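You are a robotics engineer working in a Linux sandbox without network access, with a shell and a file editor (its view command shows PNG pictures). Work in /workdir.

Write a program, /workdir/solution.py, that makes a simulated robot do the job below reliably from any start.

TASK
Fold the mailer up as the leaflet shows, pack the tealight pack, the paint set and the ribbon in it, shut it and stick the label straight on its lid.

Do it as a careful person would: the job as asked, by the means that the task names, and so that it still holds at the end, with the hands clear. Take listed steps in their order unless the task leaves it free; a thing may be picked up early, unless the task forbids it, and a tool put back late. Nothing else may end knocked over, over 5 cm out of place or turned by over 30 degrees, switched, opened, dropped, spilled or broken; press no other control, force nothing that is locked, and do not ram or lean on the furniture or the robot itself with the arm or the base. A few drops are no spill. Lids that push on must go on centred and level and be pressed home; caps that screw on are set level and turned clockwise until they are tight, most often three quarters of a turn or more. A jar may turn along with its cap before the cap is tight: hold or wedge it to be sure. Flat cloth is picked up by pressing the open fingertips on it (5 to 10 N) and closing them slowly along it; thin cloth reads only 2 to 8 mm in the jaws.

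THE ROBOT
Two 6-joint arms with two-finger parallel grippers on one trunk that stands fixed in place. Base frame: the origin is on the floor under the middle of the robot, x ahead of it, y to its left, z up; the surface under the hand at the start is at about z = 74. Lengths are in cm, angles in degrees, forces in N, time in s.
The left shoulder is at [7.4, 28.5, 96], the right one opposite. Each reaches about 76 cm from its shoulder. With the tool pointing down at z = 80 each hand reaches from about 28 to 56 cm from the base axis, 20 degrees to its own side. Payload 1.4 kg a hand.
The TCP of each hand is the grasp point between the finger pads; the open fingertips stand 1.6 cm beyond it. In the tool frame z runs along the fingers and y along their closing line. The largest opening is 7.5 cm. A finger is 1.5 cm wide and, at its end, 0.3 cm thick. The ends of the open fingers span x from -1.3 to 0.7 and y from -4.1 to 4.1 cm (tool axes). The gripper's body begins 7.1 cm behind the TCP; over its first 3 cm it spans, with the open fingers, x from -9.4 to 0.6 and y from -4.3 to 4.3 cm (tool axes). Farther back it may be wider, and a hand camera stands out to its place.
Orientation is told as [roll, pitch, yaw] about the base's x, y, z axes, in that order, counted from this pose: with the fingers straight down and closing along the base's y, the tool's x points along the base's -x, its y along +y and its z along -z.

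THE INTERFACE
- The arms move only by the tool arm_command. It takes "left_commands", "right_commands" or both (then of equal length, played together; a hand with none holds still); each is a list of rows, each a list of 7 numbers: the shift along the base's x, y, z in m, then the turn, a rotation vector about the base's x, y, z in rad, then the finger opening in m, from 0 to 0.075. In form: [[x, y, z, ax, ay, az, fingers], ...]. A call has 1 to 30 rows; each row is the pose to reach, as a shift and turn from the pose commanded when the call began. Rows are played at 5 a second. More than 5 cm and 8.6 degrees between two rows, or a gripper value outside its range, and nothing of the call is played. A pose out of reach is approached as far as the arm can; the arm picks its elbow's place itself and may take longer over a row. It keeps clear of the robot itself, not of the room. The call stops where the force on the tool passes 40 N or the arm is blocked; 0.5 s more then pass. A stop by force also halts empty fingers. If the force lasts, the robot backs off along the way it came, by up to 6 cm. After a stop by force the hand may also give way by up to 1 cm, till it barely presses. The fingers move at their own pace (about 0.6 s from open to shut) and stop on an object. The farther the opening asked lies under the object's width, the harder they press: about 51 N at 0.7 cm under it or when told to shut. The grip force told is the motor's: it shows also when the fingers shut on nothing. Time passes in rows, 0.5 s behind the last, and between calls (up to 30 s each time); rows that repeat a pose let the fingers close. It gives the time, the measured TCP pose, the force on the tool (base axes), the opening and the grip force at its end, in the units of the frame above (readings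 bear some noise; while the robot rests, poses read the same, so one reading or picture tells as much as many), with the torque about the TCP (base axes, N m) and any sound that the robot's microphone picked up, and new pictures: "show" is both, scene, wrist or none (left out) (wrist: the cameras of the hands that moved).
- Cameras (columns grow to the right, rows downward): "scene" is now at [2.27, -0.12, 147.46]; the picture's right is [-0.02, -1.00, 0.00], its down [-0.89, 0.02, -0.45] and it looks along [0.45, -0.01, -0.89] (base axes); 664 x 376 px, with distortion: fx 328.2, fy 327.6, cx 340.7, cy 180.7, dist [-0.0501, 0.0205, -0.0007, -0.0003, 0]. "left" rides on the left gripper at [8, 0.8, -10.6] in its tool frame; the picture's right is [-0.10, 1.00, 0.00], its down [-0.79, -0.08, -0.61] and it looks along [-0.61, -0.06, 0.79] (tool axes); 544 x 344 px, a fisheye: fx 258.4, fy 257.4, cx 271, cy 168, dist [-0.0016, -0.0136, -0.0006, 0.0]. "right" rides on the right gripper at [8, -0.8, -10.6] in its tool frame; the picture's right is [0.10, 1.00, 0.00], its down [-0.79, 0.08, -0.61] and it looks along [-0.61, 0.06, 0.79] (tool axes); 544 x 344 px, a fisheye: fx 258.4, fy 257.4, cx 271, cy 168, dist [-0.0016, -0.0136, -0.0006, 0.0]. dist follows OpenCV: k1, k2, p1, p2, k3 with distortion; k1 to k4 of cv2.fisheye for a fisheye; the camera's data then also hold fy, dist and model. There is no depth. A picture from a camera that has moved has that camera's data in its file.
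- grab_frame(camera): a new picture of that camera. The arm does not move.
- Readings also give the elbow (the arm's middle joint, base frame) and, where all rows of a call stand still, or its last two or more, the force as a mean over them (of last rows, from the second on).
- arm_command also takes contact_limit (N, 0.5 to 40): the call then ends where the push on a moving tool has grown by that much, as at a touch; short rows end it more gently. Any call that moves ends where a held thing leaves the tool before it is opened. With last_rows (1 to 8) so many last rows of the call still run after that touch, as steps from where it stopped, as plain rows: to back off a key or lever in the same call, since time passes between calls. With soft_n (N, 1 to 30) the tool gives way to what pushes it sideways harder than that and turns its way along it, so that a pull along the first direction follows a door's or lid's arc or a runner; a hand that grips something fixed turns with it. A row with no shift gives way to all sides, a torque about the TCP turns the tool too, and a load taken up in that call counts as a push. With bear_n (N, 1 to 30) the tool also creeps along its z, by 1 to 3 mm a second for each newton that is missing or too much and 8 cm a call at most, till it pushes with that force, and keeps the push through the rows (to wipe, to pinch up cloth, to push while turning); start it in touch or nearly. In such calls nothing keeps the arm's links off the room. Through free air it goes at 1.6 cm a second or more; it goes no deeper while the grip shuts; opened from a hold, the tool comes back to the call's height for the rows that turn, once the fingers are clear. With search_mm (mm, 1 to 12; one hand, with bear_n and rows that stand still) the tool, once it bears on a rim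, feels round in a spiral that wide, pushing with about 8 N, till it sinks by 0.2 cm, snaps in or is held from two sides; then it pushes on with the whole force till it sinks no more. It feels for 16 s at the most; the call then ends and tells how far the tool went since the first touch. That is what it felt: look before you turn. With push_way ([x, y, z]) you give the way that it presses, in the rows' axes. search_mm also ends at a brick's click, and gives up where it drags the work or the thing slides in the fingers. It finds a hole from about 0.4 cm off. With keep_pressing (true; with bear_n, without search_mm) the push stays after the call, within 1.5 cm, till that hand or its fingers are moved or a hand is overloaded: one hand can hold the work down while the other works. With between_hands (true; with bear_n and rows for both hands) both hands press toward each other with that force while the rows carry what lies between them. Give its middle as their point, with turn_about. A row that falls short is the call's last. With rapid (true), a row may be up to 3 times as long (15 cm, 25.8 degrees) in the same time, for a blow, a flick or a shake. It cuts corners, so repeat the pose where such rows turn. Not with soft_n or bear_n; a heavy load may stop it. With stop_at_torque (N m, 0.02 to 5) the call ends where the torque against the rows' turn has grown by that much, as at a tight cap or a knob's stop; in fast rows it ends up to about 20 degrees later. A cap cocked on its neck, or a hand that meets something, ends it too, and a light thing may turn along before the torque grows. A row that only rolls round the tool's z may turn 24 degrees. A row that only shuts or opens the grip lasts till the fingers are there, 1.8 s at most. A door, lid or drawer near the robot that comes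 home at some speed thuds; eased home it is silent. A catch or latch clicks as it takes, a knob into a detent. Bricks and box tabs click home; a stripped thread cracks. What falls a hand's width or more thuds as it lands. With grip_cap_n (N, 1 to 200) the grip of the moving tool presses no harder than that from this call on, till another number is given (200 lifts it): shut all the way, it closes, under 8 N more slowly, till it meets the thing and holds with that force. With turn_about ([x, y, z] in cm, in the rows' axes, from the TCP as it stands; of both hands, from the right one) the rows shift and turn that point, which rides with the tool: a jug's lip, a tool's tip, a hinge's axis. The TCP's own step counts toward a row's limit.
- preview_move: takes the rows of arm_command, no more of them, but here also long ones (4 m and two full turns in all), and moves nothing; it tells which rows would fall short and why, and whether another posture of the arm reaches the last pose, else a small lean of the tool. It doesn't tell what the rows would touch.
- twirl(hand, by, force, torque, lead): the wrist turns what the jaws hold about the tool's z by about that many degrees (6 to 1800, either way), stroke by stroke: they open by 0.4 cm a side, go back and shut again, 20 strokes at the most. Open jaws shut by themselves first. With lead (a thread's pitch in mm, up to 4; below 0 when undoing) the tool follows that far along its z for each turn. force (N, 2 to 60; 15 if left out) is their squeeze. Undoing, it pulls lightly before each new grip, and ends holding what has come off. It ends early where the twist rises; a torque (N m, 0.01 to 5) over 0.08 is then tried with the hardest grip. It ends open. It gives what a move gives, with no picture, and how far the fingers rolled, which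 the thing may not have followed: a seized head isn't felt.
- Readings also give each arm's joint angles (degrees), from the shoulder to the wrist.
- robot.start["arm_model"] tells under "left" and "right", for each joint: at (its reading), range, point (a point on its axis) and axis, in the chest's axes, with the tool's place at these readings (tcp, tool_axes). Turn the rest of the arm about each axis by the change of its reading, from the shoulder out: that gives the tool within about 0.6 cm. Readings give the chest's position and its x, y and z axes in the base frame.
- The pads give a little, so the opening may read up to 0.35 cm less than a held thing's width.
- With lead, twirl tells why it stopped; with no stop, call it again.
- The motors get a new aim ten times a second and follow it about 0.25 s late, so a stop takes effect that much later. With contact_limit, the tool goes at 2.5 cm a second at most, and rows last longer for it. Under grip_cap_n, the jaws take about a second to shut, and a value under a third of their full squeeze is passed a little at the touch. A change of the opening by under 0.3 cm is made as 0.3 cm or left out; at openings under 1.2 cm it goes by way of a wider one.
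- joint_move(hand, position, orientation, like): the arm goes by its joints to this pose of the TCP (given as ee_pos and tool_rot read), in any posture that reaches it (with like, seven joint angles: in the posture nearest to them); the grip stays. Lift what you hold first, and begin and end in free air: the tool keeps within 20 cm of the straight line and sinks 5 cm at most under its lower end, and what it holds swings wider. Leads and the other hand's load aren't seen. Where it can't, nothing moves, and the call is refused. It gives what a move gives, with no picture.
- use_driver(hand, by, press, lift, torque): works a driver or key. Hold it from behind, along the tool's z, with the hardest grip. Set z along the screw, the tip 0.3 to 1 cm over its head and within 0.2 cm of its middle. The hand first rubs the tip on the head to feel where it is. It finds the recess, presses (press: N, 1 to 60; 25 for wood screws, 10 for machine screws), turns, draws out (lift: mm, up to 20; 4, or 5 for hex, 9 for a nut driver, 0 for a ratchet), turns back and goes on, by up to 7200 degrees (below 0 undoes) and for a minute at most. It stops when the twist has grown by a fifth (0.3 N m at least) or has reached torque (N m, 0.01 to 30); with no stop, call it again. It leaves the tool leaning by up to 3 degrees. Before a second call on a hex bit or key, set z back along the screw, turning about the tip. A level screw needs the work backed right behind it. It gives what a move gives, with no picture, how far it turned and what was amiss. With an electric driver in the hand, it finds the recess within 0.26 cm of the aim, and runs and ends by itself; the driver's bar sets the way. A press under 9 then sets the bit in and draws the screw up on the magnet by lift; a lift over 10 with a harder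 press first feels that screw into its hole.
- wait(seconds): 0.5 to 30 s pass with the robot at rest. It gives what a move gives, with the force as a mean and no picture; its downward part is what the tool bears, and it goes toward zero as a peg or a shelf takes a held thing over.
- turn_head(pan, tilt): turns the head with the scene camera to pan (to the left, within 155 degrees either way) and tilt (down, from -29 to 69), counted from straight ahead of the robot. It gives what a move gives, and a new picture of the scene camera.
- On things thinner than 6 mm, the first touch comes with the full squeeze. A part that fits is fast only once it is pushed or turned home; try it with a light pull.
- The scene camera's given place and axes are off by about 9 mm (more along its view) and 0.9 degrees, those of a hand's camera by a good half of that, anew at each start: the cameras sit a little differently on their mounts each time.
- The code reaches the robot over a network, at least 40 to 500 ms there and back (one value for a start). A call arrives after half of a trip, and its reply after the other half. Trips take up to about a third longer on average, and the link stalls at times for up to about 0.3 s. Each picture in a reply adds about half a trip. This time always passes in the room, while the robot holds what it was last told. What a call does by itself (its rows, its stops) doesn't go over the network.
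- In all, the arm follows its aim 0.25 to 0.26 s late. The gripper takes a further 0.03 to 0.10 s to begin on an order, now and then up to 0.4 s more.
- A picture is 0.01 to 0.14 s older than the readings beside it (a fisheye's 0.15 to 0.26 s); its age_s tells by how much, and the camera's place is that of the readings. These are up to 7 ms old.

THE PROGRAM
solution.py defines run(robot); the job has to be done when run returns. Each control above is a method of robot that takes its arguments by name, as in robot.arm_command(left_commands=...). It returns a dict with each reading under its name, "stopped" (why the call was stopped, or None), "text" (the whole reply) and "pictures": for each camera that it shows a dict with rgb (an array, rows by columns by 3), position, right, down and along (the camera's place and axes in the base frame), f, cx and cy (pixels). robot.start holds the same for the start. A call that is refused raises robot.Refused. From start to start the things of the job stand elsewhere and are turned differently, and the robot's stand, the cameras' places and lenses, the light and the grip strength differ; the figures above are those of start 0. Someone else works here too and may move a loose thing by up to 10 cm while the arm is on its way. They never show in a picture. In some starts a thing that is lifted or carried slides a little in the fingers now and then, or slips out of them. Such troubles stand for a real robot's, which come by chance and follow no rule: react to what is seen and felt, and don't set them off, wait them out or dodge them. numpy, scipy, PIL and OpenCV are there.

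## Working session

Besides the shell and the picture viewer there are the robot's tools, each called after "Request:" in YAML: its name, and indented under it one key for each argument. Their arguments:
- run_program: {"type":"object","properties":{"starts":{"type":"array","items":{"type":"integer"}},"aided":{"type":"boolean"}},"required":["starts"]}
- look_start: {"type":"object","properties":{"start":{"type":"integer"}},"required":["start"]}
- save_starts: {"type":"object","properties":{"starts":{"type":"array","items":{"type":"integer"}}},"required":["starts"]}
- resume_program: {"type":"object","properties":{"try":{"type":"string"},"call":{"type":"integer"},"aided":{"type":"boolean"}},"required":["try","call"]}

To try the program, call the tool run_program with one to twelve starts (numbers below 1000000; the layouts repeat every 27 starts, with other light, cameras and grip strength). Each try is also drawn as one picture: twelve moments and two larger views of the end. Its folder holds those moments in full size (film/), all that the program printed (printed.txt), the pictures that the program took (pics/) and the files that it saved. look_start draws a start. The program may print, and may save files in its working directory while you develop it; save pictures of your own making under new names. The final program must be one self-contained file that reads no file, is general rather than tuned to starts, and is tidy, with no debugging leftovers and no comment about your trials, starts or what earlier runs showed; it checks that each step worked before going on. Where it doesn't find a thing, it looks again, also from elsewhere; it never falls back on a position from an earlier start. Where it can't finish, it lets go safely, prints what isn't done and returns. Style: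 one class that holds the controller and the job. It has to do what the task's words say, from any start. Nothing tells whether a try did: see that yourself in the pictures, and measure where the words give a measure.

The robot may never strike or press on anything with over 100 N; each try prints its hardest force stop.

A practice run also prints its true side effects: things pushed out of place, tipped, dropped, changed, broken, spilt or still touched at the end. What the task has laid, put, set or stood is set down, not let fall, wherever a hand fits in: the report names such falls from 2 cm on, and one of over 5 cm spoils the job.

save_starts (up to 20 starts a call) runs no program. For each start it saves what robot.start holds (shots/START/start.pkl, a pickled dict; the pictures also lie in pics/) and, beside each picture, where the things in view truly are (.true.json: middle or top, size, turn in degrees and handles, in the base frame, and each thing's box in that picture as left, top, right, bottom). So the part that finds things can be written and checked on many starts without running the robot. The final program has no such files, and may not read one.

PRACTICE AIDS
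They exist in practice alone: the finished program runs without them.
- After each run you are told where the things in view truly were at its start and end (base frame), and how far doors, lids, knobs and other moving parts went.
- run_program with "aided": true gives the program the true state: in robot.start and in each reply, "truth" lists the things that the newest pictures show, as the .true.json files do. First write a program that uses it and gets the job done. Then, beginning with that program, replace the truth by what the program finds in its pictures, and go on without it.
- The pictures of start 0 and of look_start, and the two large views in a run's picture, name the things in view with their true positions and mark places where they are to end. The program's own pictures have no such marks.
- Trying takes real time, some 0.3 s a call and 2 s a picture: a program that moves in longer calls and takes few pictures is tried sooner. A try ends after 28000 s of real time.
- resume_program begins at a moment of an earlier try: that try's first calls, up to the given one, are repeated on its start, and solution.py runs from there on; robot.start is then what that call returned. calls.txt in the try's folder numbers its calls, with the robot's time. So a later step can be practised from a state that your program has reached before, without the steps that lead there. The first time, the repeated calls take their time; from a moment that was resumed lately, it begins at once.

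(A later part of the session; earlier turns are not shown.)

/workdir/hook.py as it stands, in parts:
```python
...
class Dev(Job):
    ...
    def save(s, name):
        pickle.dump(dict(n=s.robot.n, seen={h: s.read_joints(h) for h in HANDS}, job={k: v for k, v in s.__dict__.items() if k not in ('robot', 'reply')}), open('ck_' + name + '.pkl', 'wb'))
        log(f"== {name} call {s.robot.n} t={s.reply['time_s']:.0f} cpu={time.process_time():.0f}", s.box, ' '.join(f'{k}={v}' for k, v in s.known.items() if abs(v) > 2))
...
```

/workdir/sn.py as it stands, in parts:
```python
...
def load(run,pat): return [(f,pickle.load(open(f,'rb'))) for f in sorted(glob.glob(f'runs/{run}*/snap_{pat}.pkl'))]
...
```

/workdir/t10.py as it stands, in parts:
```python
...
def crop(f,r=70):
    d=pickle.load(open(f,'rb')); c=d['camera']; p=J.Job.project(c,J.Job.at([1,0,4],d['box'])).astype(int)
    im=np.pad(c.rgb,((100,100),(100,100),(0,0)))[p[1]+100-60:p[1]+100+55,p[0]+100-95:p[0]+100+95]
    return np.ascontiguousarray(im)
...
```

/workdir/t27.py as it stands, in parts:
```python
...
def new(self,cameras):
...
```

View /workdir/runs/129_start162/film.png

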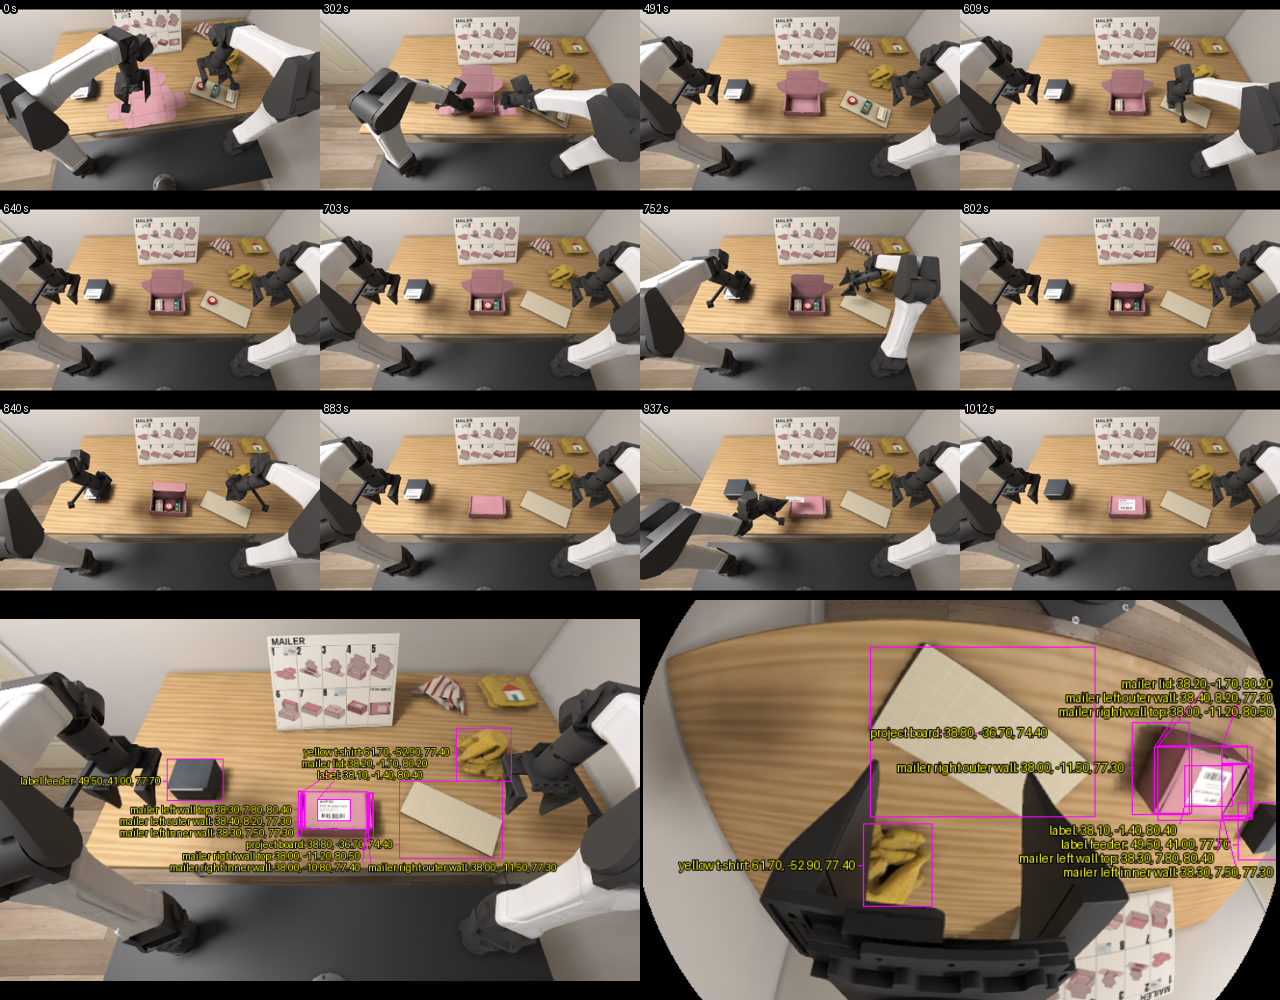

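```bash
cd /workdir && cat > chk.py <<'E'
import sys,glob,json,os,re
import numpy as np, cv2
from PIL import Image, ImageDraw
run=sys.argv[1]
dirs=sorted(glob.glob(f'runs/{run}_start*'))
tiles=[]
for d in dirs:
    fs=sorted(glob.glob(d+'/film/*.png'))
    print(d,[os.path.basename(f) for f in fs][-1], Image.open(fs[-1]).size)
    im=Image.open(fs[-1]).convert('RGB')
    a=np.asarray(im).astype(int)
    W,H=im.size
    c=im.crop((W//2-70,int(H*.42),W//2+110,int(H*.42)+110)).resize((180*2,110*2),Image.LANCZOS)
    ImageDraw.Draw(c).text((3,3),d[-3:],fill=(0,0,0))
    tiles.append(c)
cols=4
rows=(len(tiles)+cols-1)//cols
M=Image.new('RGB',(cols*360,rows*220))
for i,t in enumerate(tiles): M.paste(t,((i%cols)*360,(i//cols)*220))
M.save('view/a.png')
E
python chk.py 129; head -5 runs/129_start164/calls.txt; grep -n -i "stop" runs/129_start164/calls.txt | head -20; sed -n 1,200p src/8_job.py
```

```text
runs/129_start162 11_1012s.png (640, 400)
runs/129_start163 11_843s.png (640, 400)
runs/129_start164 11_960s.png (640, 400)
runs/129_start165 11_923s.png (640, 400)
runs/129_start166 11_846s.png (640, 400)
runs/129_start167 11_895s.png (640, 400)
runs/129_start168 11_986s.png (640, 400)
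runs/129_start169 11_984s.png (640, 400)
runs/129_start170 11_826s.png (640, 400)
runs/129_start171 11_935s.png (640, 400)
1 0.1 s preview_move
2 3.2 s arm_command
3 4.4 s turn_head
4 4.6 s grab_frame
5 5.5 s preview_move
    # ---------------------------------------------------------------- the job

    def steps(self):
        """What is to be done, the method that does it, and the creases that it leaves in doubt if it fails."""
        def flap(name, fold):
            return f"fold the {name.replace('_', ' ')} in", partial(self.fold_flap, name, fold), [name, "lid"]

        def side(hand):
            return (f"roll the {hand} side wall over", partial(self.fold_side, hand),
                    [f"{hand}_outer", f"{hand}_inner"])

        return [("find the flat mailer", self.survey, []),
                ("raise the front wall", self.fold_front, ["front"]),
                flap("right_front_ear", self.fold_front_ear),
                ("raise the back wall", self.fold_back, ["back", "lid"]),
                flap("right_back_ear", self.fold_back_ear),
                ("set the back wall upright", self.straighten_back, ["lid"]),
                side("right"),
                ("change hands", self.change_hands, ["lid"]),
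                flap("left_front_ear", self.fold_front_ear),
                flap("left_back_ear", self.fold_back_ear),
                side("left"),
                ("pack the three things", self.pack, ["lid"]),
                flap("left_wing", self.fold_wing),
                ("bend the tuck flap", self.fold_tuck, ["lid", "tuck"]),
                flap("right_wing", self.fold_wing),
                ("shut the lid", self.shut_lid, []),
                ("stick the label on", self.stick_label, [])]

    def let_go(self):
        """Stops pushing, sets down what is carried, opens both hands and takes them clear of the work."""
        with suppress(RuntimeError, self.robot.Refused):
            self.move(**{hand: dict(push=(0, 0, 0), rows=5) for hand in HANDS})
        self.halt()
        with suppress(RuntimeError, self.robot.Refused):
            self.put_back()
        for hand, arm in self.arms.items():
            if hand == "left" and self.slip is not None:
                continue
            with suppress(RuntimeError, self.robot.Refused):
                self.move(**{hand: dict(grip=min(self.width(hand) + 2.4, 7.5), rows=2)}, rest=2, grip_cap_n=200)
                arm.held_box, here = None, self.aim(hand)
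                ways = [backed(here, 9), beside(backed(here, 5), 5 * UP), beside(here, 7 * UP)]
                if here["tip"][2] < TABLE + 21:
                    self.move(step=1.5, **{hand: max(ways, key=lambda goal: min(self.margin(hand, goal), 1))})
        for hand, arm in self.arms.items():
            with suppress(RuntimeError, self.robot.Refused):
                self.park(hand)
            with suppress(self.robot.Refused):
                self.reply = self.robot.joint_move(hand=hand, position=[30, 42 * SIDE[hand], 97.5],
                                                   orientation=[0, 0, 0], like=self.reply[hand + "_joint angles"])
                arm.sent, arm.q = (np.array([30, 42 * SIDE[hand], 97.5]), DOWN), self.read_joints(hand)

    def attempt(self, what, step, creases):
        """Does a step, beginning it anew if something goes wrong; tells whether it got done."""
        for _ in range(3):
            try:
                step()
                return True
            except (RuntimeError, self.robot.Refused) as trouble:
                print(f"Trying to {what}: {trouble}.")
                self.let_go()
                self.relocate(creases)
        return False

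    def run(self):
        steps = self.steps()
        while steps and self.attempt(*steps[0]):
            steps.pop(0)
        if steps:
            print("Not done: " + "; ".join(what for what, _, _ in steps) + ".")
        else:
            print("The mailer is folded, packed, shut and labelled.")


def run(robot):
    Job(robot).run()
```

View /workdir/view/a.png

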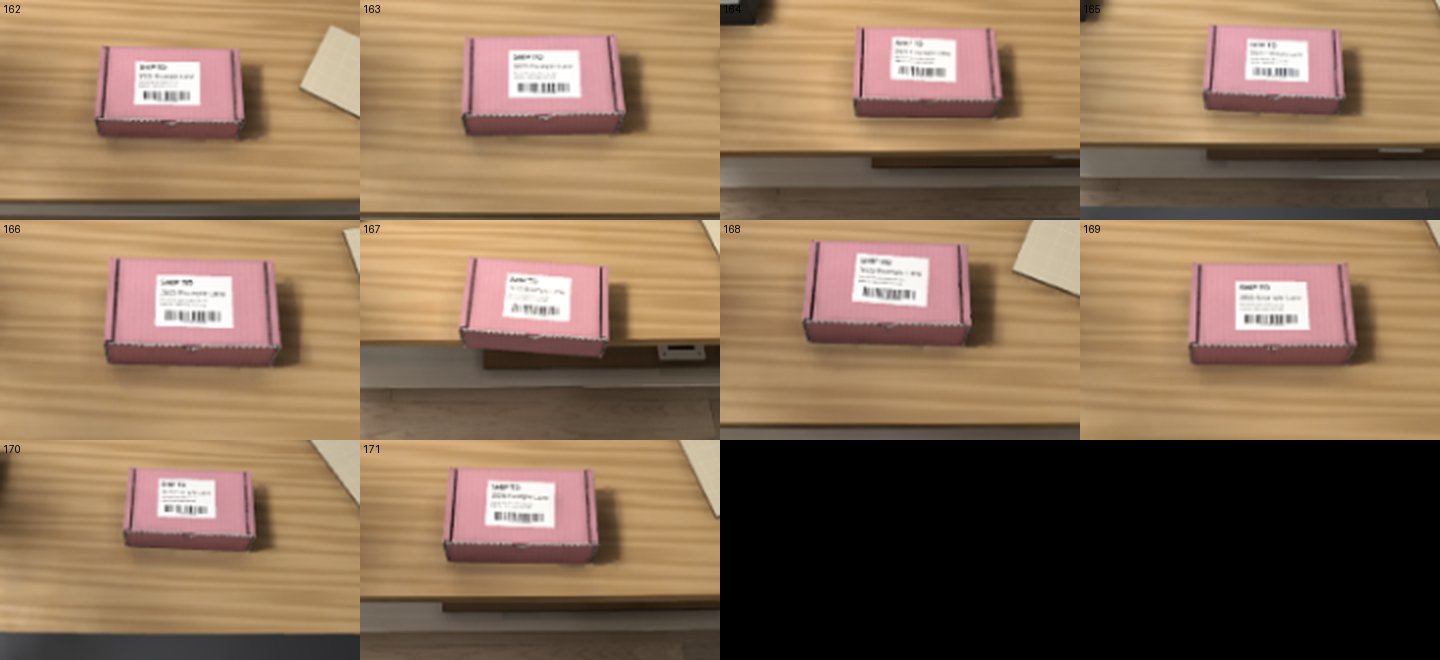

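```bash
cd /workdir && cat > chk2.py <<'E'
import sys,glob,json,os,re
import numpy as np, cv2
from PIL import Image, ImageDraw
run=sys.argv[1]
dirs=sorted(glob.glob(f'runs/{run}_start*'))
for d in dirs:
    fs=sorted(glob.glob(d+'/film/*.png'))
    print(d,[os.path.basename(f)[3:-4] for f in fs])
tiles=[]
for d in dirs:
    fs=sorted(glob.glob(d+'/film/*.png'))
    for k in (5,6):
        im=Image.open(fs[k]).convert('RGB'); W,H=im.size
        c=im.crop((W//2-70,int(H*.30),W//2+110,int(H*.30)+140)).resize((288,224),Image.LANCZOS)
        ImageDraw.Draw(c).text((3,3),d[-3:]+' '+os.path.basename(fs[k])[3:-4],fill=(0,0,0))
        tiles.append(c)
cols=5
rows=(len(tiles)+cols-1)//cols
M=Image.new('RGB',(cols*288,rows*224))
for i,t in enumerate(tiles): M.paste(t,((i%cols)*288,(i//cols)*224))
M.save('view/b.png')
E
python chk2.py 129; cut -d' ' -f4- runs/129_start164/calls.txt | sort | uniq -c
```

```text
runs/129_start162 ['0s', '302s', '491s', '609s', '640s', '703s', '752s', '802s', '840s', '883s', '937s', '1012s']
runs/129_start163 ['0s', '266s', '410s', '520s', '545s', '583s', '619s', '660s', '687s', '762s', '811s', '843s']
runs/129_start164 ['0s', '332s', '497s', '579s', '629s', '682s', '729s', '775s', '802s', '830s', '887s', '960s']
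runs/129_start165 ['0s', '307s', '492s', '568s', '594s', '638s', '684s', '742s', '769s', '800s', '854s', '923s']
runs/129_start166 ['0s', '271s', '424s', '501s', '525s', '575s', '654s', '669s', '696s', '729s', '815s', '846s']
runs/129_start167 ['0s', '313s', '426s', '543s', '599s', '609s', '688s', '727s', '764s', '813s', '822s', '895s']
runs/129_start168 ['0s', '311s', '533s', '598s', '646s', '698s', '737s', '787s', '820s', '858s', '956s', '986s']
runs/129_start169 ['0s', '298s', '516s', '584s', '642s', '706s', '732s', '793s', '822s', '857s', '983s', '984s']
runs/129_start170 ['0s', '279s', '422s', '503s', '528s', '573s', '650s', '660s', '684s', '714s', '796s', '826s']
runs/129_start171 ['0s', '323s', '454s', '572s', '631s', '670s', '728s', '763s', '805s', '851s', '902s', '935s']
    367 arm_command
    137 grab_frame
    379 preview_move
      1 turn_head
```

View /workdir/view/b.png

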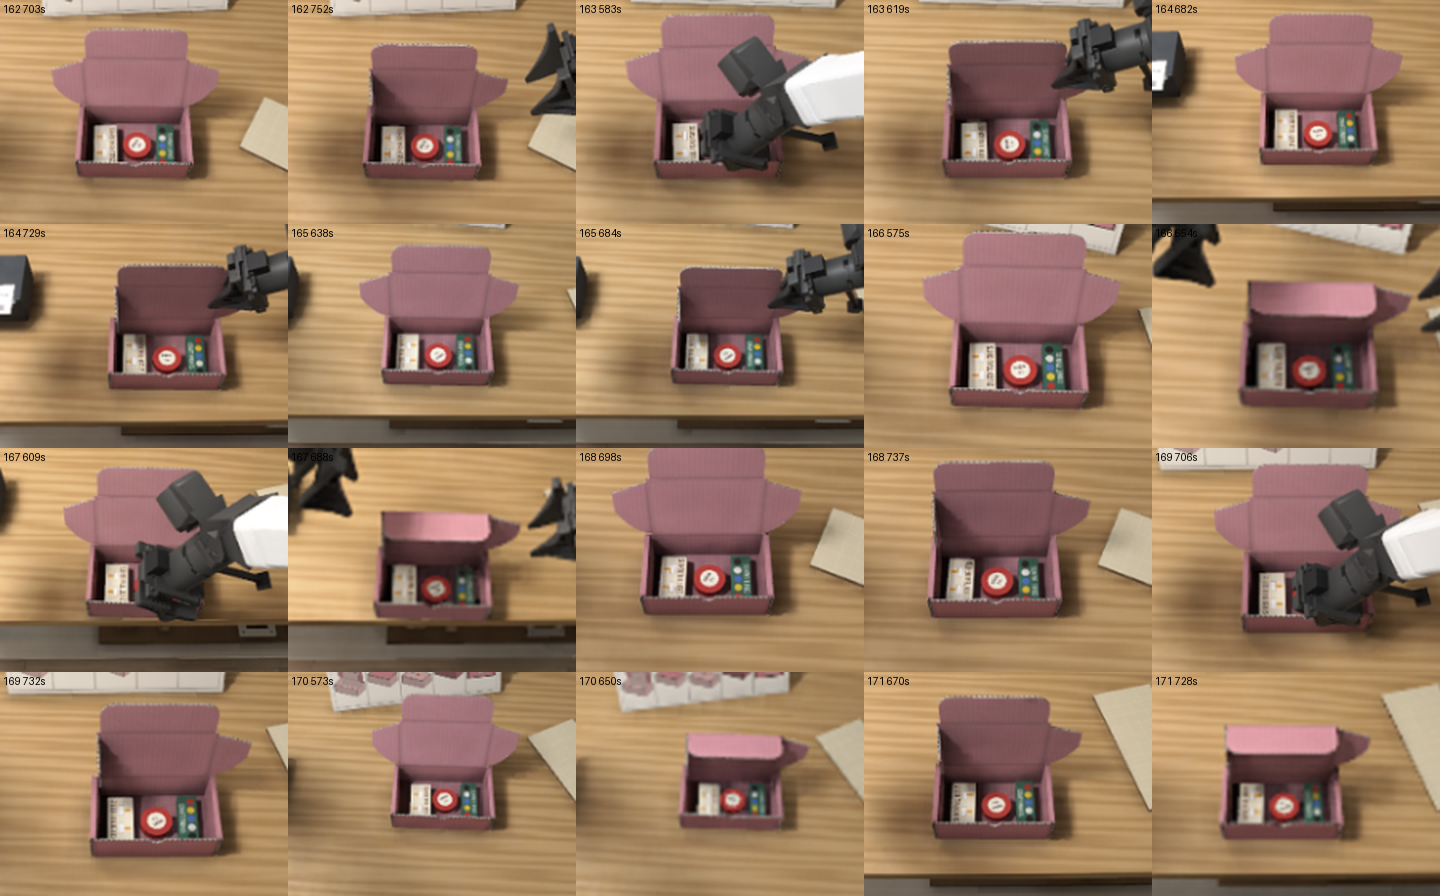

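View /workdir/runs/129_start167/film.png

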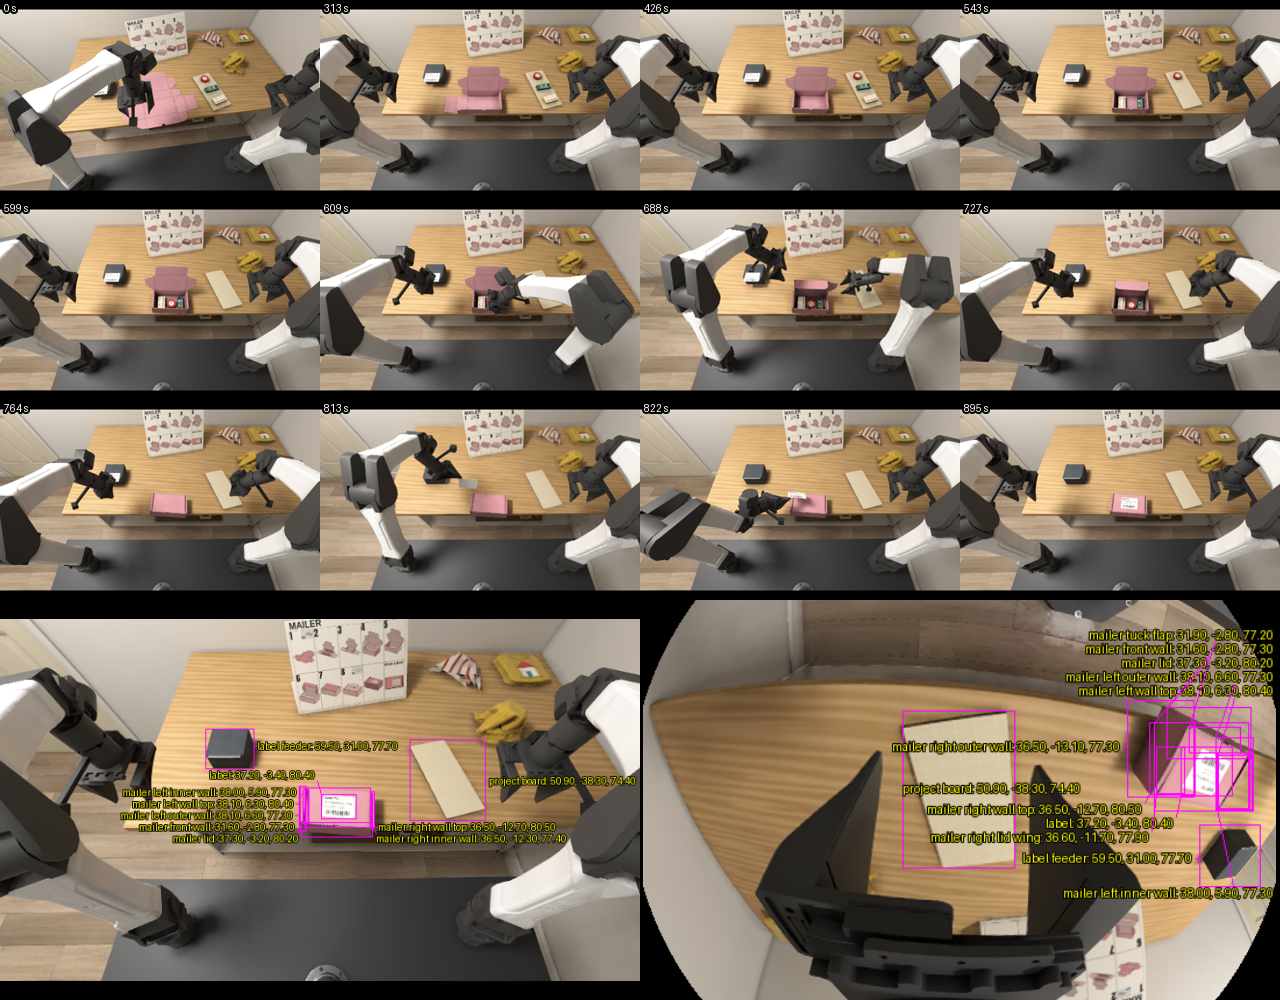

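```bash
cd /workdir && grep -n -i "edge\b\|brink\|rim" solution.py | head -50; grep -n "def " solution.py | awk -F'def ' '{printf "%s ", $2}' | sed 's/(self[^)]*)://g' | fold -w 200; grep -n "settle\|shift_box\|move_box\|def slide\|def drag" solution.py | head -30
```

```text
36:# Panels of the flat blank: parent, the way from the crease to the free edge, corners (the first lies on the crease).
53:RIMS = {name: np.vstack([np.linspace(a, b, int(np.hypot(*np.subtract(b, a)) / 0.6) + 1, endpoint=False)
56:FLAT = np.vstack(list(RIMS.values()))
512:    def rims(self, angles, eye):
514:        rims = []
515:        for name, rim in RIMS.items():
516:            points = self.folded(name, np.vstack([[*rim[0], 1], np.c_[rim, np.zeros(len(rim))]]), angles)
518:            rims.append(points[1:] + normal * np.sign((eye - points[1]) @ normal) * CARD / 2)
519:        return np.vstack(rims)
523:        return np.split(points, np.cumsum([len(rim) for rim in RIMS.values()])[:-1])
532:        """Which of the rims' pixels lie on the mailer's outline, and the way out of it at each."""
534:        across = np.vstack([np.roll(rim, -1, 0) - np.roll(rim, 1, 0) for rim in self.per_panel(pixels)])
541:        """Fits the numbers x for which draw(x), the rims' pixels, follow the card's edges in the picture."""
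557:            edge, each = drop.argmax(1) + 12, np.arange(len(lines))
558:            good = ((self.sample(pink, lines[each, edge - 10]) > 0.9) & (drop.max(1) > 8)
559:                    & (self.sample(wood, lines[each, edge + 12]) > 0.5))
562:            seen = lines[each, edge][good]
577:        rims = self.rims(self.angles, eye)
583:            return self.project(camera, self.at(self.rims(angles(x), eye) if x[3:].any() else rims, self.box + x[:3]))
623:        """Tells whether an ear or a wing stands at a right angle: by its outline or, over the card, by its cut edge."""
624:        camera, index = self.look(), list(RIMS).index(name)
628:            points = self.rims({**self.angles, name: angle}, self.local(camera.position))
632:            upper = (abs(RIMS[name][:, 1]) > 10.4) & (self.per_panel(points)[index][:, 2] > 4)
646:            rims = self.rims({**self.angles, "lid": lid, "tuck": 79 if lid < 65 else 105}, self.local(camera.position))
647:            return (self.silhouette(self.project(camera, self.at(rims, self.box)), card.shape) * card).sum()
820:        rims = self.project(camera, self.at(self.rims(self.angles, 100 * UP), self.box))
821:        free, x, y = self.plan_view(camera, self.free_mask(camera) + self.silhouette(rims, camera.rgb.shape), 0)
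839:        rims, shifts = self.at(self.rims({}, 100 * UP), self.box), np.arange(-4.2, 4.3, 0.6)
840:        fit = self.fit_outline(camera, lambda error: self.project(self.shifted(camera, error), rims),
1003:        """One finger stands on the base just behind the front crease, the other at the front wall's edge."""
1017:    def lift_front_edge(self, hand, tilt, squeeze):
1018:        """Nips the flat front wall between its edge and the base and tilts it up; tells whether it came."""
1114:            bent = (self.angles["front"] > 15 or self.lift_front_edge(hand, tilt, squeeze)) and self.bend_front(hand)
1120:        raise RuntimeError("the front wall's edge can't be lifted")
1223:        """Sets the back wall upright by the lid's edge, and bends the right wing back out of the side flap's way."""
1377:        """Hooks the fingertips over the far edge of a thing that can't be taken where it lies, and draws it nearer."""
1492:        """The right fingers have the upright lid's edge between them."""
1567:        """The right hand holds the lid by its edge while the left one bends the tuck flap."""
1674:        """Lays the label down from its far edge on, and holds it there with the right hand to let go of its corner."""
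1727:        The turn is read from the free side edge, which a twist of the label doesn't affect, less what it sags.
1738:        over_edge = np.moveaxis(np.mgrid[-2.4:2.5:0.3, -6:-3:0.05, 0:1], 0, -1)[:, :, 0]
1739:        pixels = self.project(camera, fit.centre + over_edge @ rot.T)
1742:        slope = np.polyfit(over_edge[:, 0, 0], step @ over_edge[0, :, 1] / step.sum(1), 1)[0]
sin(angle): cos(angle): acos(value): atan(y, x): turn(vector): turn_of(matrix): rpy(roll, pitch, yaw): facing(z, x): lean(hand, yaw, out, back): sideways(hand, out, back): label_grip(dip): waypoint(ti
p, rot, grip=0.0, push=(0, 0, 0), **more): beside(goal, shift, **more): backed(goal, distance, **more): rolled(goal, angle, v): __init__ make_arm fk(arm, q): solve(arm, tcp, rot): true_pose ik margin 
read_pose read_joints width where aim command_for leg straight(part): move add_rows commands row(origin, axes, tcp, rot, grip): within_reach clear_of_trunk halt play strain in_short_steps settle park 
at(points, box): local placed box_for work drive folded(name, points, angles): poke project(camera, points): shifted(camera, error): hand_camera look sample(image, pixels): channels(camera): card_colo
urs free_mask rims per_panel(points): silhouette outline fit_outline overlap(x): misses(more): fit_mailer angles(x): draw(x): locate relocate cut_edges is_bent evidence(angle): lid_angle evidence(lid)
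: plan_view find_blank thing_mask corners(name, margin=0.0): fit_thing(self, camera, name, mask, centre, rot, ways, guesses=()): pose(amounts): mismatch(amounts): fit_tealight_top plausible find_thing
 possible(centre): good(fit): radial seek(self, hand, name, level, neighbours=()): in_tray choose_place pose(ahead, left): cost(spot): camera_from_blank find_fingertips survey_poses calibrate moved(ca
mera, change): gap(position, axes, camera, change): misses(x): survey front_hand margin(hand): slide_blank stand_by approach front_axes(hand, angle): straddle pinch lift_front_edge carry bend_front pi
nch(*args, **more): hold_front release_front fold_front under_lid behind_back raise_lid fold_back bent(): fold_flap fold_front_ear push(angle, force=0): fold_back_ear swing(angle, force=0): push(angle
, force=0): straighten_back fork(lid, yaw, grip, gap, force=0): wall_grip(hand, height=2.2, press=0, **more): side_poke lift_side roll_side prop(outer, out, grip, gap, force): press_tabs palm(height, 
press=0, **more): fold_side hold_tray steady_for let_go_of_tray change_hands place_tray grasp pull_nearer pick holds filling put put_back pack lid_grip fold_wing push(angle, lid, grip, force=0, radius
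=3.8): tuck_grip(self, lid, tuck, back, radius, grip=None, out=50, push=(0, 0, 0)): bend_tuck lid_shift fold_tuck shut_lid swing(lid, tuck, grip=None, back=0): press(lid, back, grip, force): peel_labe
l go(path, **more): peel(angle, force): dabs lay_label lay(angle, height=0, **more): beside_lid(): label_on_lid stick_label label_slip steps flap(name, fold): side(hand): let_go attempt run run(robot)
: 364:    def settle(self, hand):
954:    def slide_blank(self):
1024:        self.settle(hand)
1050:            self.settle(hand)
1087:            self.settle("left")
1396:            self.settle("right")
1442:            self.settle("right")
1445:                self.settle("right")
1646:        self.settle("left")
1649:            self.settle("left")
1687:        self.settle("left")
1693:        self.settle("right")
1730:        self.settle("left")
```

```bash
cd /workdir && python - <<'E'
import json,glob,numpy as np,cv2
from PIL import Image
d='runs/129_start167/pics/'
f=sorted(glob.glob(d+'*_scene.png'))[-1]
c=json.load(open(f[:-4]+'.json')); print(f,{k:c[k] for k in c if k!='rgb'})
im=np.asarray(Image.open(f).convert('RGB'))
R=np.array([c['right'],c['down'],c['along']]); p=np.array(c['position'])
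K=np.array([[c['f'],0,c['cx']],[0,c.get('fy',c['f']),c['cy']],[0,0,1]])
xs=np.arange(50,22,-0.05); ys=np.arange(20,-30,-0.05)
X,Y=np.meshgrid(xs,ys,indexing='ij')
P=(np.stack([X,Y,np.full_like(X,74.)],-1).reshape(-1,3)-p)@R.T
uv=cv2.projectPoints(P,np.zeros(3),np.zeros(3),K,np.array(c['dist']))[0].reshape(*X.shape,2).astype(np.float32)
o=cv2.remap(im,uv[...,0],uv[...,1],cv2.INTER_CUBIC)
for x in range(24,50,2):
    r=int((50-x)/0.05); cv2.line(o,(0,r),(25,r),(0,0,255),1); cv2.putText(o,str(x),(28,r+4),0,0.45,(0,0,255),1)
Image.fromarray(o).save('view/a.png')
E
```

```text
runs/129_start167/pics/791_scene.png {'position': [2.71, -0.01, 147.86], 'right': [-0.0006, -1.0, 0.0], 'down': [-0.8658, 0.0005, -0.5004], 'along': [0.5004, -0.0003, -0.8658], 'f': 287.7, 'cx': 340.7, 'cy': 180.7, 'fy': 287.1, 'dist': [-0.0501, 0.0205, -0.0007, -0.0003, 0], 'model': 'radial', 'age_s': 0.044}
```

View /workdir/view/a.png

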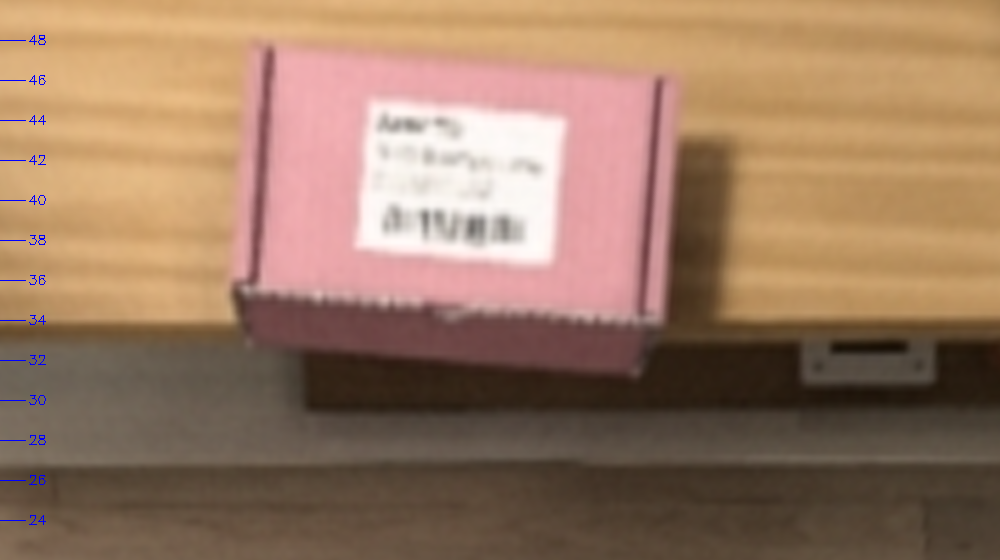

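```bash
cd /workdir && sed -n 1,75p solution.py; sed -n 812,835p solution.py; sed -n 905,1000p solution.py
```

```text
"""Folds a roll-end mailer from its flat blank, packs three things in it, shuts it and labels its lid.

Lengths are in cm, angles in degrees and forces in N. The mailer's frame has its origin on the table under the middle
of the base panel, u toward the lid and v to the left. A waypoint is a dict with the fingertips' place (tip), the
tool's axes (rot), the opening (grip) and the force and torque that the soft arm is to exert there (push).
"""
import re
from contextlib import suppress
from functools import partial
from types import SimpleNamespace

import cv2
import numpy as np
from scipy.ndimage import map_coordinates
from scipy.optimize import least_squares, minimize
from scipy.spatial.transform import Rotation

HANDS = ("left", "right")
SIDE = {"left": 1, "right": -1}
OTHER = {"left": "right", "right": "left"}
UP = np.array([0.0, 0.0, 1.0])
TABLE = 74.0

JOINTS = [0, 1, 3, 4, 5, 6]
DOWN = np.diag([-1.0, 1.0, -1.0])
TIP = np.array([0.0, 0.0, 1.6])
WRIST = np.array([4.4, 0.0, 16.63])
CAMERA = np.array([8.0, 0.0, -12.2])
UPPER_ARM, FOREARM = 26.4, np.hypot(6, 24.5)
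TIP_CORNERS = np.array([[0.67, 3.95, 1.6], [0.67, -3.95, 1.6]])
FRICTION = np.array([0.17, 0.68, 0.45, 0.3, 0.35, 0.33])
STIFFNESS = np.array([80.0, 80.0, 80.0, 10.0, 10.0, 10.0])

CARD = 0.29
LID_TOP = 6.6
# Panels of the flat blank: parent, the way from the crease to the free edge, corners (the first lies on the crease).
PANELS = {
    "base": (None, None, [(-5.62, -9.82), (5.62, -9.82), (5.62, 9.82), (-5.62, 9.82)]),
    "front": ("base", (-1, 0), [(-5.62, -9.45), (-11.85, -9.45), (-11.85, 9.45), (-5.62, 9.45)]),
    "back": ("base", (1, 0), [(5.62, -9.45), (11.93, -9.45), (11.93, 9.45), (5.62, 9.45)]),
    "lid": ("back", (1, 0), [(11.93, -8.62), (22.95, -8.62), (22.95, 8.62), (11.93, 8.62)]),
    "tuck": ("lid", (1, 0), [(22.95, -8.2), (27, -8.2), (28.1, -7.6), (28.55, -6.4), (28.55, 6.4), (28.1, 7.6),
                             (27, 8.2), (22.95, 8.2)])}
SIDE_PANELS = {
    "front_ear": ("front", [(-5.9, 9.45), (-5.9, 14.6), (-10.3, 14.6), (-11.6, 12.2), (-11.6, 9.45)]),
    "back_ear": ("back", [(5.9, 9.45), (5.9, 14.6), (10.3, 14.6), (11.7, 12.2), (11.7, 9.45)]),
    "wing": ("lid", [(12.2, 8.62), (13.2, 10.8), (15, 12.7), (17.5, 13.8), (20.5, 13.8), (22.6, 8.62)]),
    "outer": ("base", [(-5.65, 9.82), (-5.65, 16.14), (5.65, 16.14), (5.65, 9.82)]),
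    "top": ("{}_outer", [(-5.5, 16.14), (-5.3, 16.83), (5.3, 16.83), (5.5, 16.14)]),
    "inner": ("{}_top", [(-5.3, 16.83), (-5.1, 22.9), (5.1, 22.9), (5.3, 16.83)])}
PANELS.update({f"{hand}_{name}": (parent.format(hand), (0, side), [(u, side * v) for u, v in corners])
               for hand, side in SIDE.items() for name, (parent, corners) in SIDE_PANELS.items()})
RIMS = {name: np.vstack([np.linspace(a, b, int(np.hypot(*np.subtract(b, a)) / 0.6) + 1, endpoint=False)
                         for a, b in zip(corners, np.roll(corners, -1, 0))])
        for name, (_, _, corners) in PANELS.items()}
FLAT = np.vstack(list(RIMS.values()))
# Points of the table that have to be free for the blank, to fold its right and left side, and to pack and shut it.
ROOM_BLANK = FLAT[FLAT[:, 0] > -4]
ROOM_RIGHT = np.vstack([ROOM_BLANK, [(u, -24) for u in range(3, 22, 3)], [(-3.5, 24)]])
ROOM_LEFT = np.array([(u, 28 if u > 3 else 34.5) for u in range(-3, 21, 3)] + [(u, -11) for u in (-3, 0, 3, 6)])
ROOM_TRAY = np.array([(u, v) for u in (-3, 0, 3, 6) for v in (-11, 11)])

# Each thing's size, how well a picture has to match it (anywhere, and where it is expected), and the height that it
# lies at; for those to pack, their place across the mailer and the tool's outward lean there.
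SIZES = {"tealight pack": (8.2, 4.2, 2.0), "paint set": (8.8, 3.2, 2.0), "ribbon": (5.2, 5.2, 1.8),
         "label": (6.6, 9.0, 0.0)}
LEAST_MATCH = {"tealight pack": (0.65, 0.48), "paint set": (0.45, 0.4), "ribbon": (0.45, 0.4), "label": (0.55, 0.5)}
BOARD, FEEDER = 0.9, 7.5
PLACES = {"tealight pack": (5.2, 8), "paint set": (-5.3, -8), "ribbon": (-0.3, 0)}


def sin(angle):
    return np.sin(np.radians(angle))


    def choose_place(self, needs, best, swivel=0, shoulder=6):
        """The place for the mailer nearest to the best one for the arms where the points in needs are clear.

        From y = shoulder on to the left, it has to stand farther out and turned to the right by swivel for each cm.
        """
        self.park(*HANDS)
        self.locate()
        camera = self.look()
        rims = self.project(camera, self.at(self.rims(self.angles, 100 * UP), self.box))
        free, x, y = self.plan_view(camera, self.free_mask(camera) + self.silhouette(rims, camera.rgb.shape), 0)
        free = cv2.morphologyEx(np.uint8(free > 0.5), cv2.MORPH_CLOSE, np.ones((3, 3)))
        room = (cv2.distanceTransform(free, cv2.DIST_L2, 5) - cv2.distanceTransform(1 - free, cv2.DIST_L2, 5)) / 2

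        def pose(ahead, left):
            return np.array([ahead, left, best[2]]) + max(left - shoulder, 0) * np.array([0.35, 0, -swivel])

        def cost(spot):
            points = self.at(np.c_[needs, np.zeros(len(needs))], pose(*spot))
            clear = self.sample(room, (points[:, 1::-1] - [y[0, 0], x[0, 0]]) * 2).min()
            return 8 * max(0, 1.5 - clear) + np.linalg.norm((spot - best[:2]) * [2, 1])

        return pose(*min(np.mgrid[38:43.1:0.5, -12:16.1:0.5].reshape(2, -1).T, key=cost))

    # ---------------------------------------------------------------- calibration
            out = [gap(scene.position, scene.axes, scene_fix[0], x[42:]) / ([0.8] * 3 + [0.9] * 3)]
            for hand, error in zip(HANDS, (x[:21], x[21:42])):
                out += [weight @ gap(*self.hand_camera(self.arms[hand], seen, error), seen, x[42:])
                        for seen, weight in fixes[hand]]
                mounted, pixels = tips[hand]
                out += [(self.project(self.shifted(mounted, error[12:18]), TIP_CORNERS) - pixels).ravel() / 0.5,
                        error / spread]
            return np.concatenate(out)

        fit = least_squares(misses, np.zeros(45), loss="soft_l1", f_scale=2.0, ftol=1e-4)
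        if (abs(fit.x[:42]) > 6 * np.tile(spread, 2)).any():
            return False
        self.arms["left"].error, self.arms["right"].error = fit.x[:21], fit.x[21:42]
        position, axes, _ = moved(scene_fix[0], fit.x[42:])
        self.scene_error = np.r_[position - scene.position, turn_of(axes @ scene.axes.T)]
        self.box = self.box + fit.x[42:]
        return True

    def survey(self):
        """Finds the blank and calibrates the robot on it; begins again if the blank moves meanwhile."""
        self.park(*HANDS)
        for pan, tilt in ((0, 60), (0, 60), (0, 55), (15, 60), (-15, 60)):
            self.reply = self.robot.turn_head(pan=pan, tilt=tilt)
            scene, views = self.look(), {hand: [] for hand in HANDS}
            self.box = self.find_blank(scene)
            if self.box is None:
                continue
            for hand in HANDS:
                for goal in self.survey_poses(hand):
                    self.move(step=3.5, rest=2, **{hand: goal})
                    views[hand].append(self.look(hand))
                self.park(hand)
            first, last = self.fit_mailer(scene, (), 2), self.fit_mailer(self.look(), (), 2)
            if first and last and abs(first.box - last.box).max() < 0.4 and self.calibrate(scene, views):
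                return
        raise RuntimeError("the flat mailer was not found")

    # ---------------------------------------------------------------- placing the blank, raising the front wall

    def front_hand(self, box):
        """The hand that can best raise the front wall of a blank that lies there, and how far that is within reach."""
        def margin(hand):
            goals = [self.placed(goal, box) for goal in (
                self.straddle(hand, -5, 24, grip=7.4), self.pinch(hand, 50, station=4), self.straddle(hand, 43),
                self.pinch(hand, 120, station=4))]
            return min(self.margin(hand, *goals), np.inf if self.clear_of_trunk(hand, goals[:2]) else -0.1)

        return max(((hand, margin(hand)) for hand in HANDS), key=lambda item: item[1])

    def slide_blank(self):
        """Presses the open fingers on the blank and slides it, turned as it is, till its front wall is within reach."""
        x, y, yaw = self.box
        if x > 38.8 + 0.3 * max(y - 6, 0) and self.front_hand(self.box)[1] > 0:
            return
        spots = [[ahead, np.clip(y, -9, 9), yaw] for ahead in (40, 41, 42)]
        goal = self.choose_place(ROOM_BLANK, next((spot for spot in spots if self.front_hand(spot)[1] > 0), spots[0]))
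        for _ in range(3):
            if np.linalg.norm((goal - self.box)[:2]) < 1.2:
                return
            touches = {hand: waypoint([1, 0, CARD] - 0.65 * rot[:, 0], rot, 7.5, -5 * UP)
                       for hand in HANDS for rot in [lean(hand, 90, 30, 0)]}
            hand = max(HANDS, key=lambda hand: self.margin(hand, *(self.placed(touches[hand], box)
                                                                   for box in (self.box, goal))))
            arm, touch = self.arms[hand], touches[hand]
            self.approach(hand, beside(touch, 8 * UP, free=True))
            self.work(hand, [beside(touch, UP), {**touch, "step": 1}])
            arm.held_box = self.box
            for _ in range(6):
                miss = (goal - self.box) * [1, 1, 0]
                if np.linalg.norm(miss) < 0.5:
                    break
                arm.held_box = arm.held_box + miss * min(1.3, 4 / np.linalg.norm(miss))
                self.work(hand, touch, step=1.2, rest=3)
                self.locate()
            arm.held_box = None
            self.work(hand, [touch, beside(touch, UP), beside(touch, 8 * UP)])
            self.stand_by(hand)
            self.locate()
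        raise RuntimeError("the blank didn't slide to its place")

    def stand_by(self, *hands):
        """Takes hands aside, out of the scene camera's view of the mailer."""
        self.move(step=4, frame=lambda hand: [np.clip(self.box[0], 38, 42), np.clip(self.box[1], -8, 8), 0],
                  **{hand: waypoint([-3, 28 * SIDE[hand], 17], lean(hand, 45, 25, 15), free=True) for hand in hands})

    def approach(self, hand, path, *loose):
        """Brings a hand near the mailer, and follows it if it has been moved meanwhile."""
        for _ in range(3):
            self.work(hand, path, step=3.5, rest=2)
            if self.locate(*loose) < 1.5:
                return

    @staticmethod
    def front_axes(hand, angle):
        """The ways up the front wall, into the mailer and along the crease away from that hand."""
        return np.array([[-cos(angle), 0, sin(angle)], [sin(angle), 0, cos(angle)], [0, -SIDE[hand], 0]])
```

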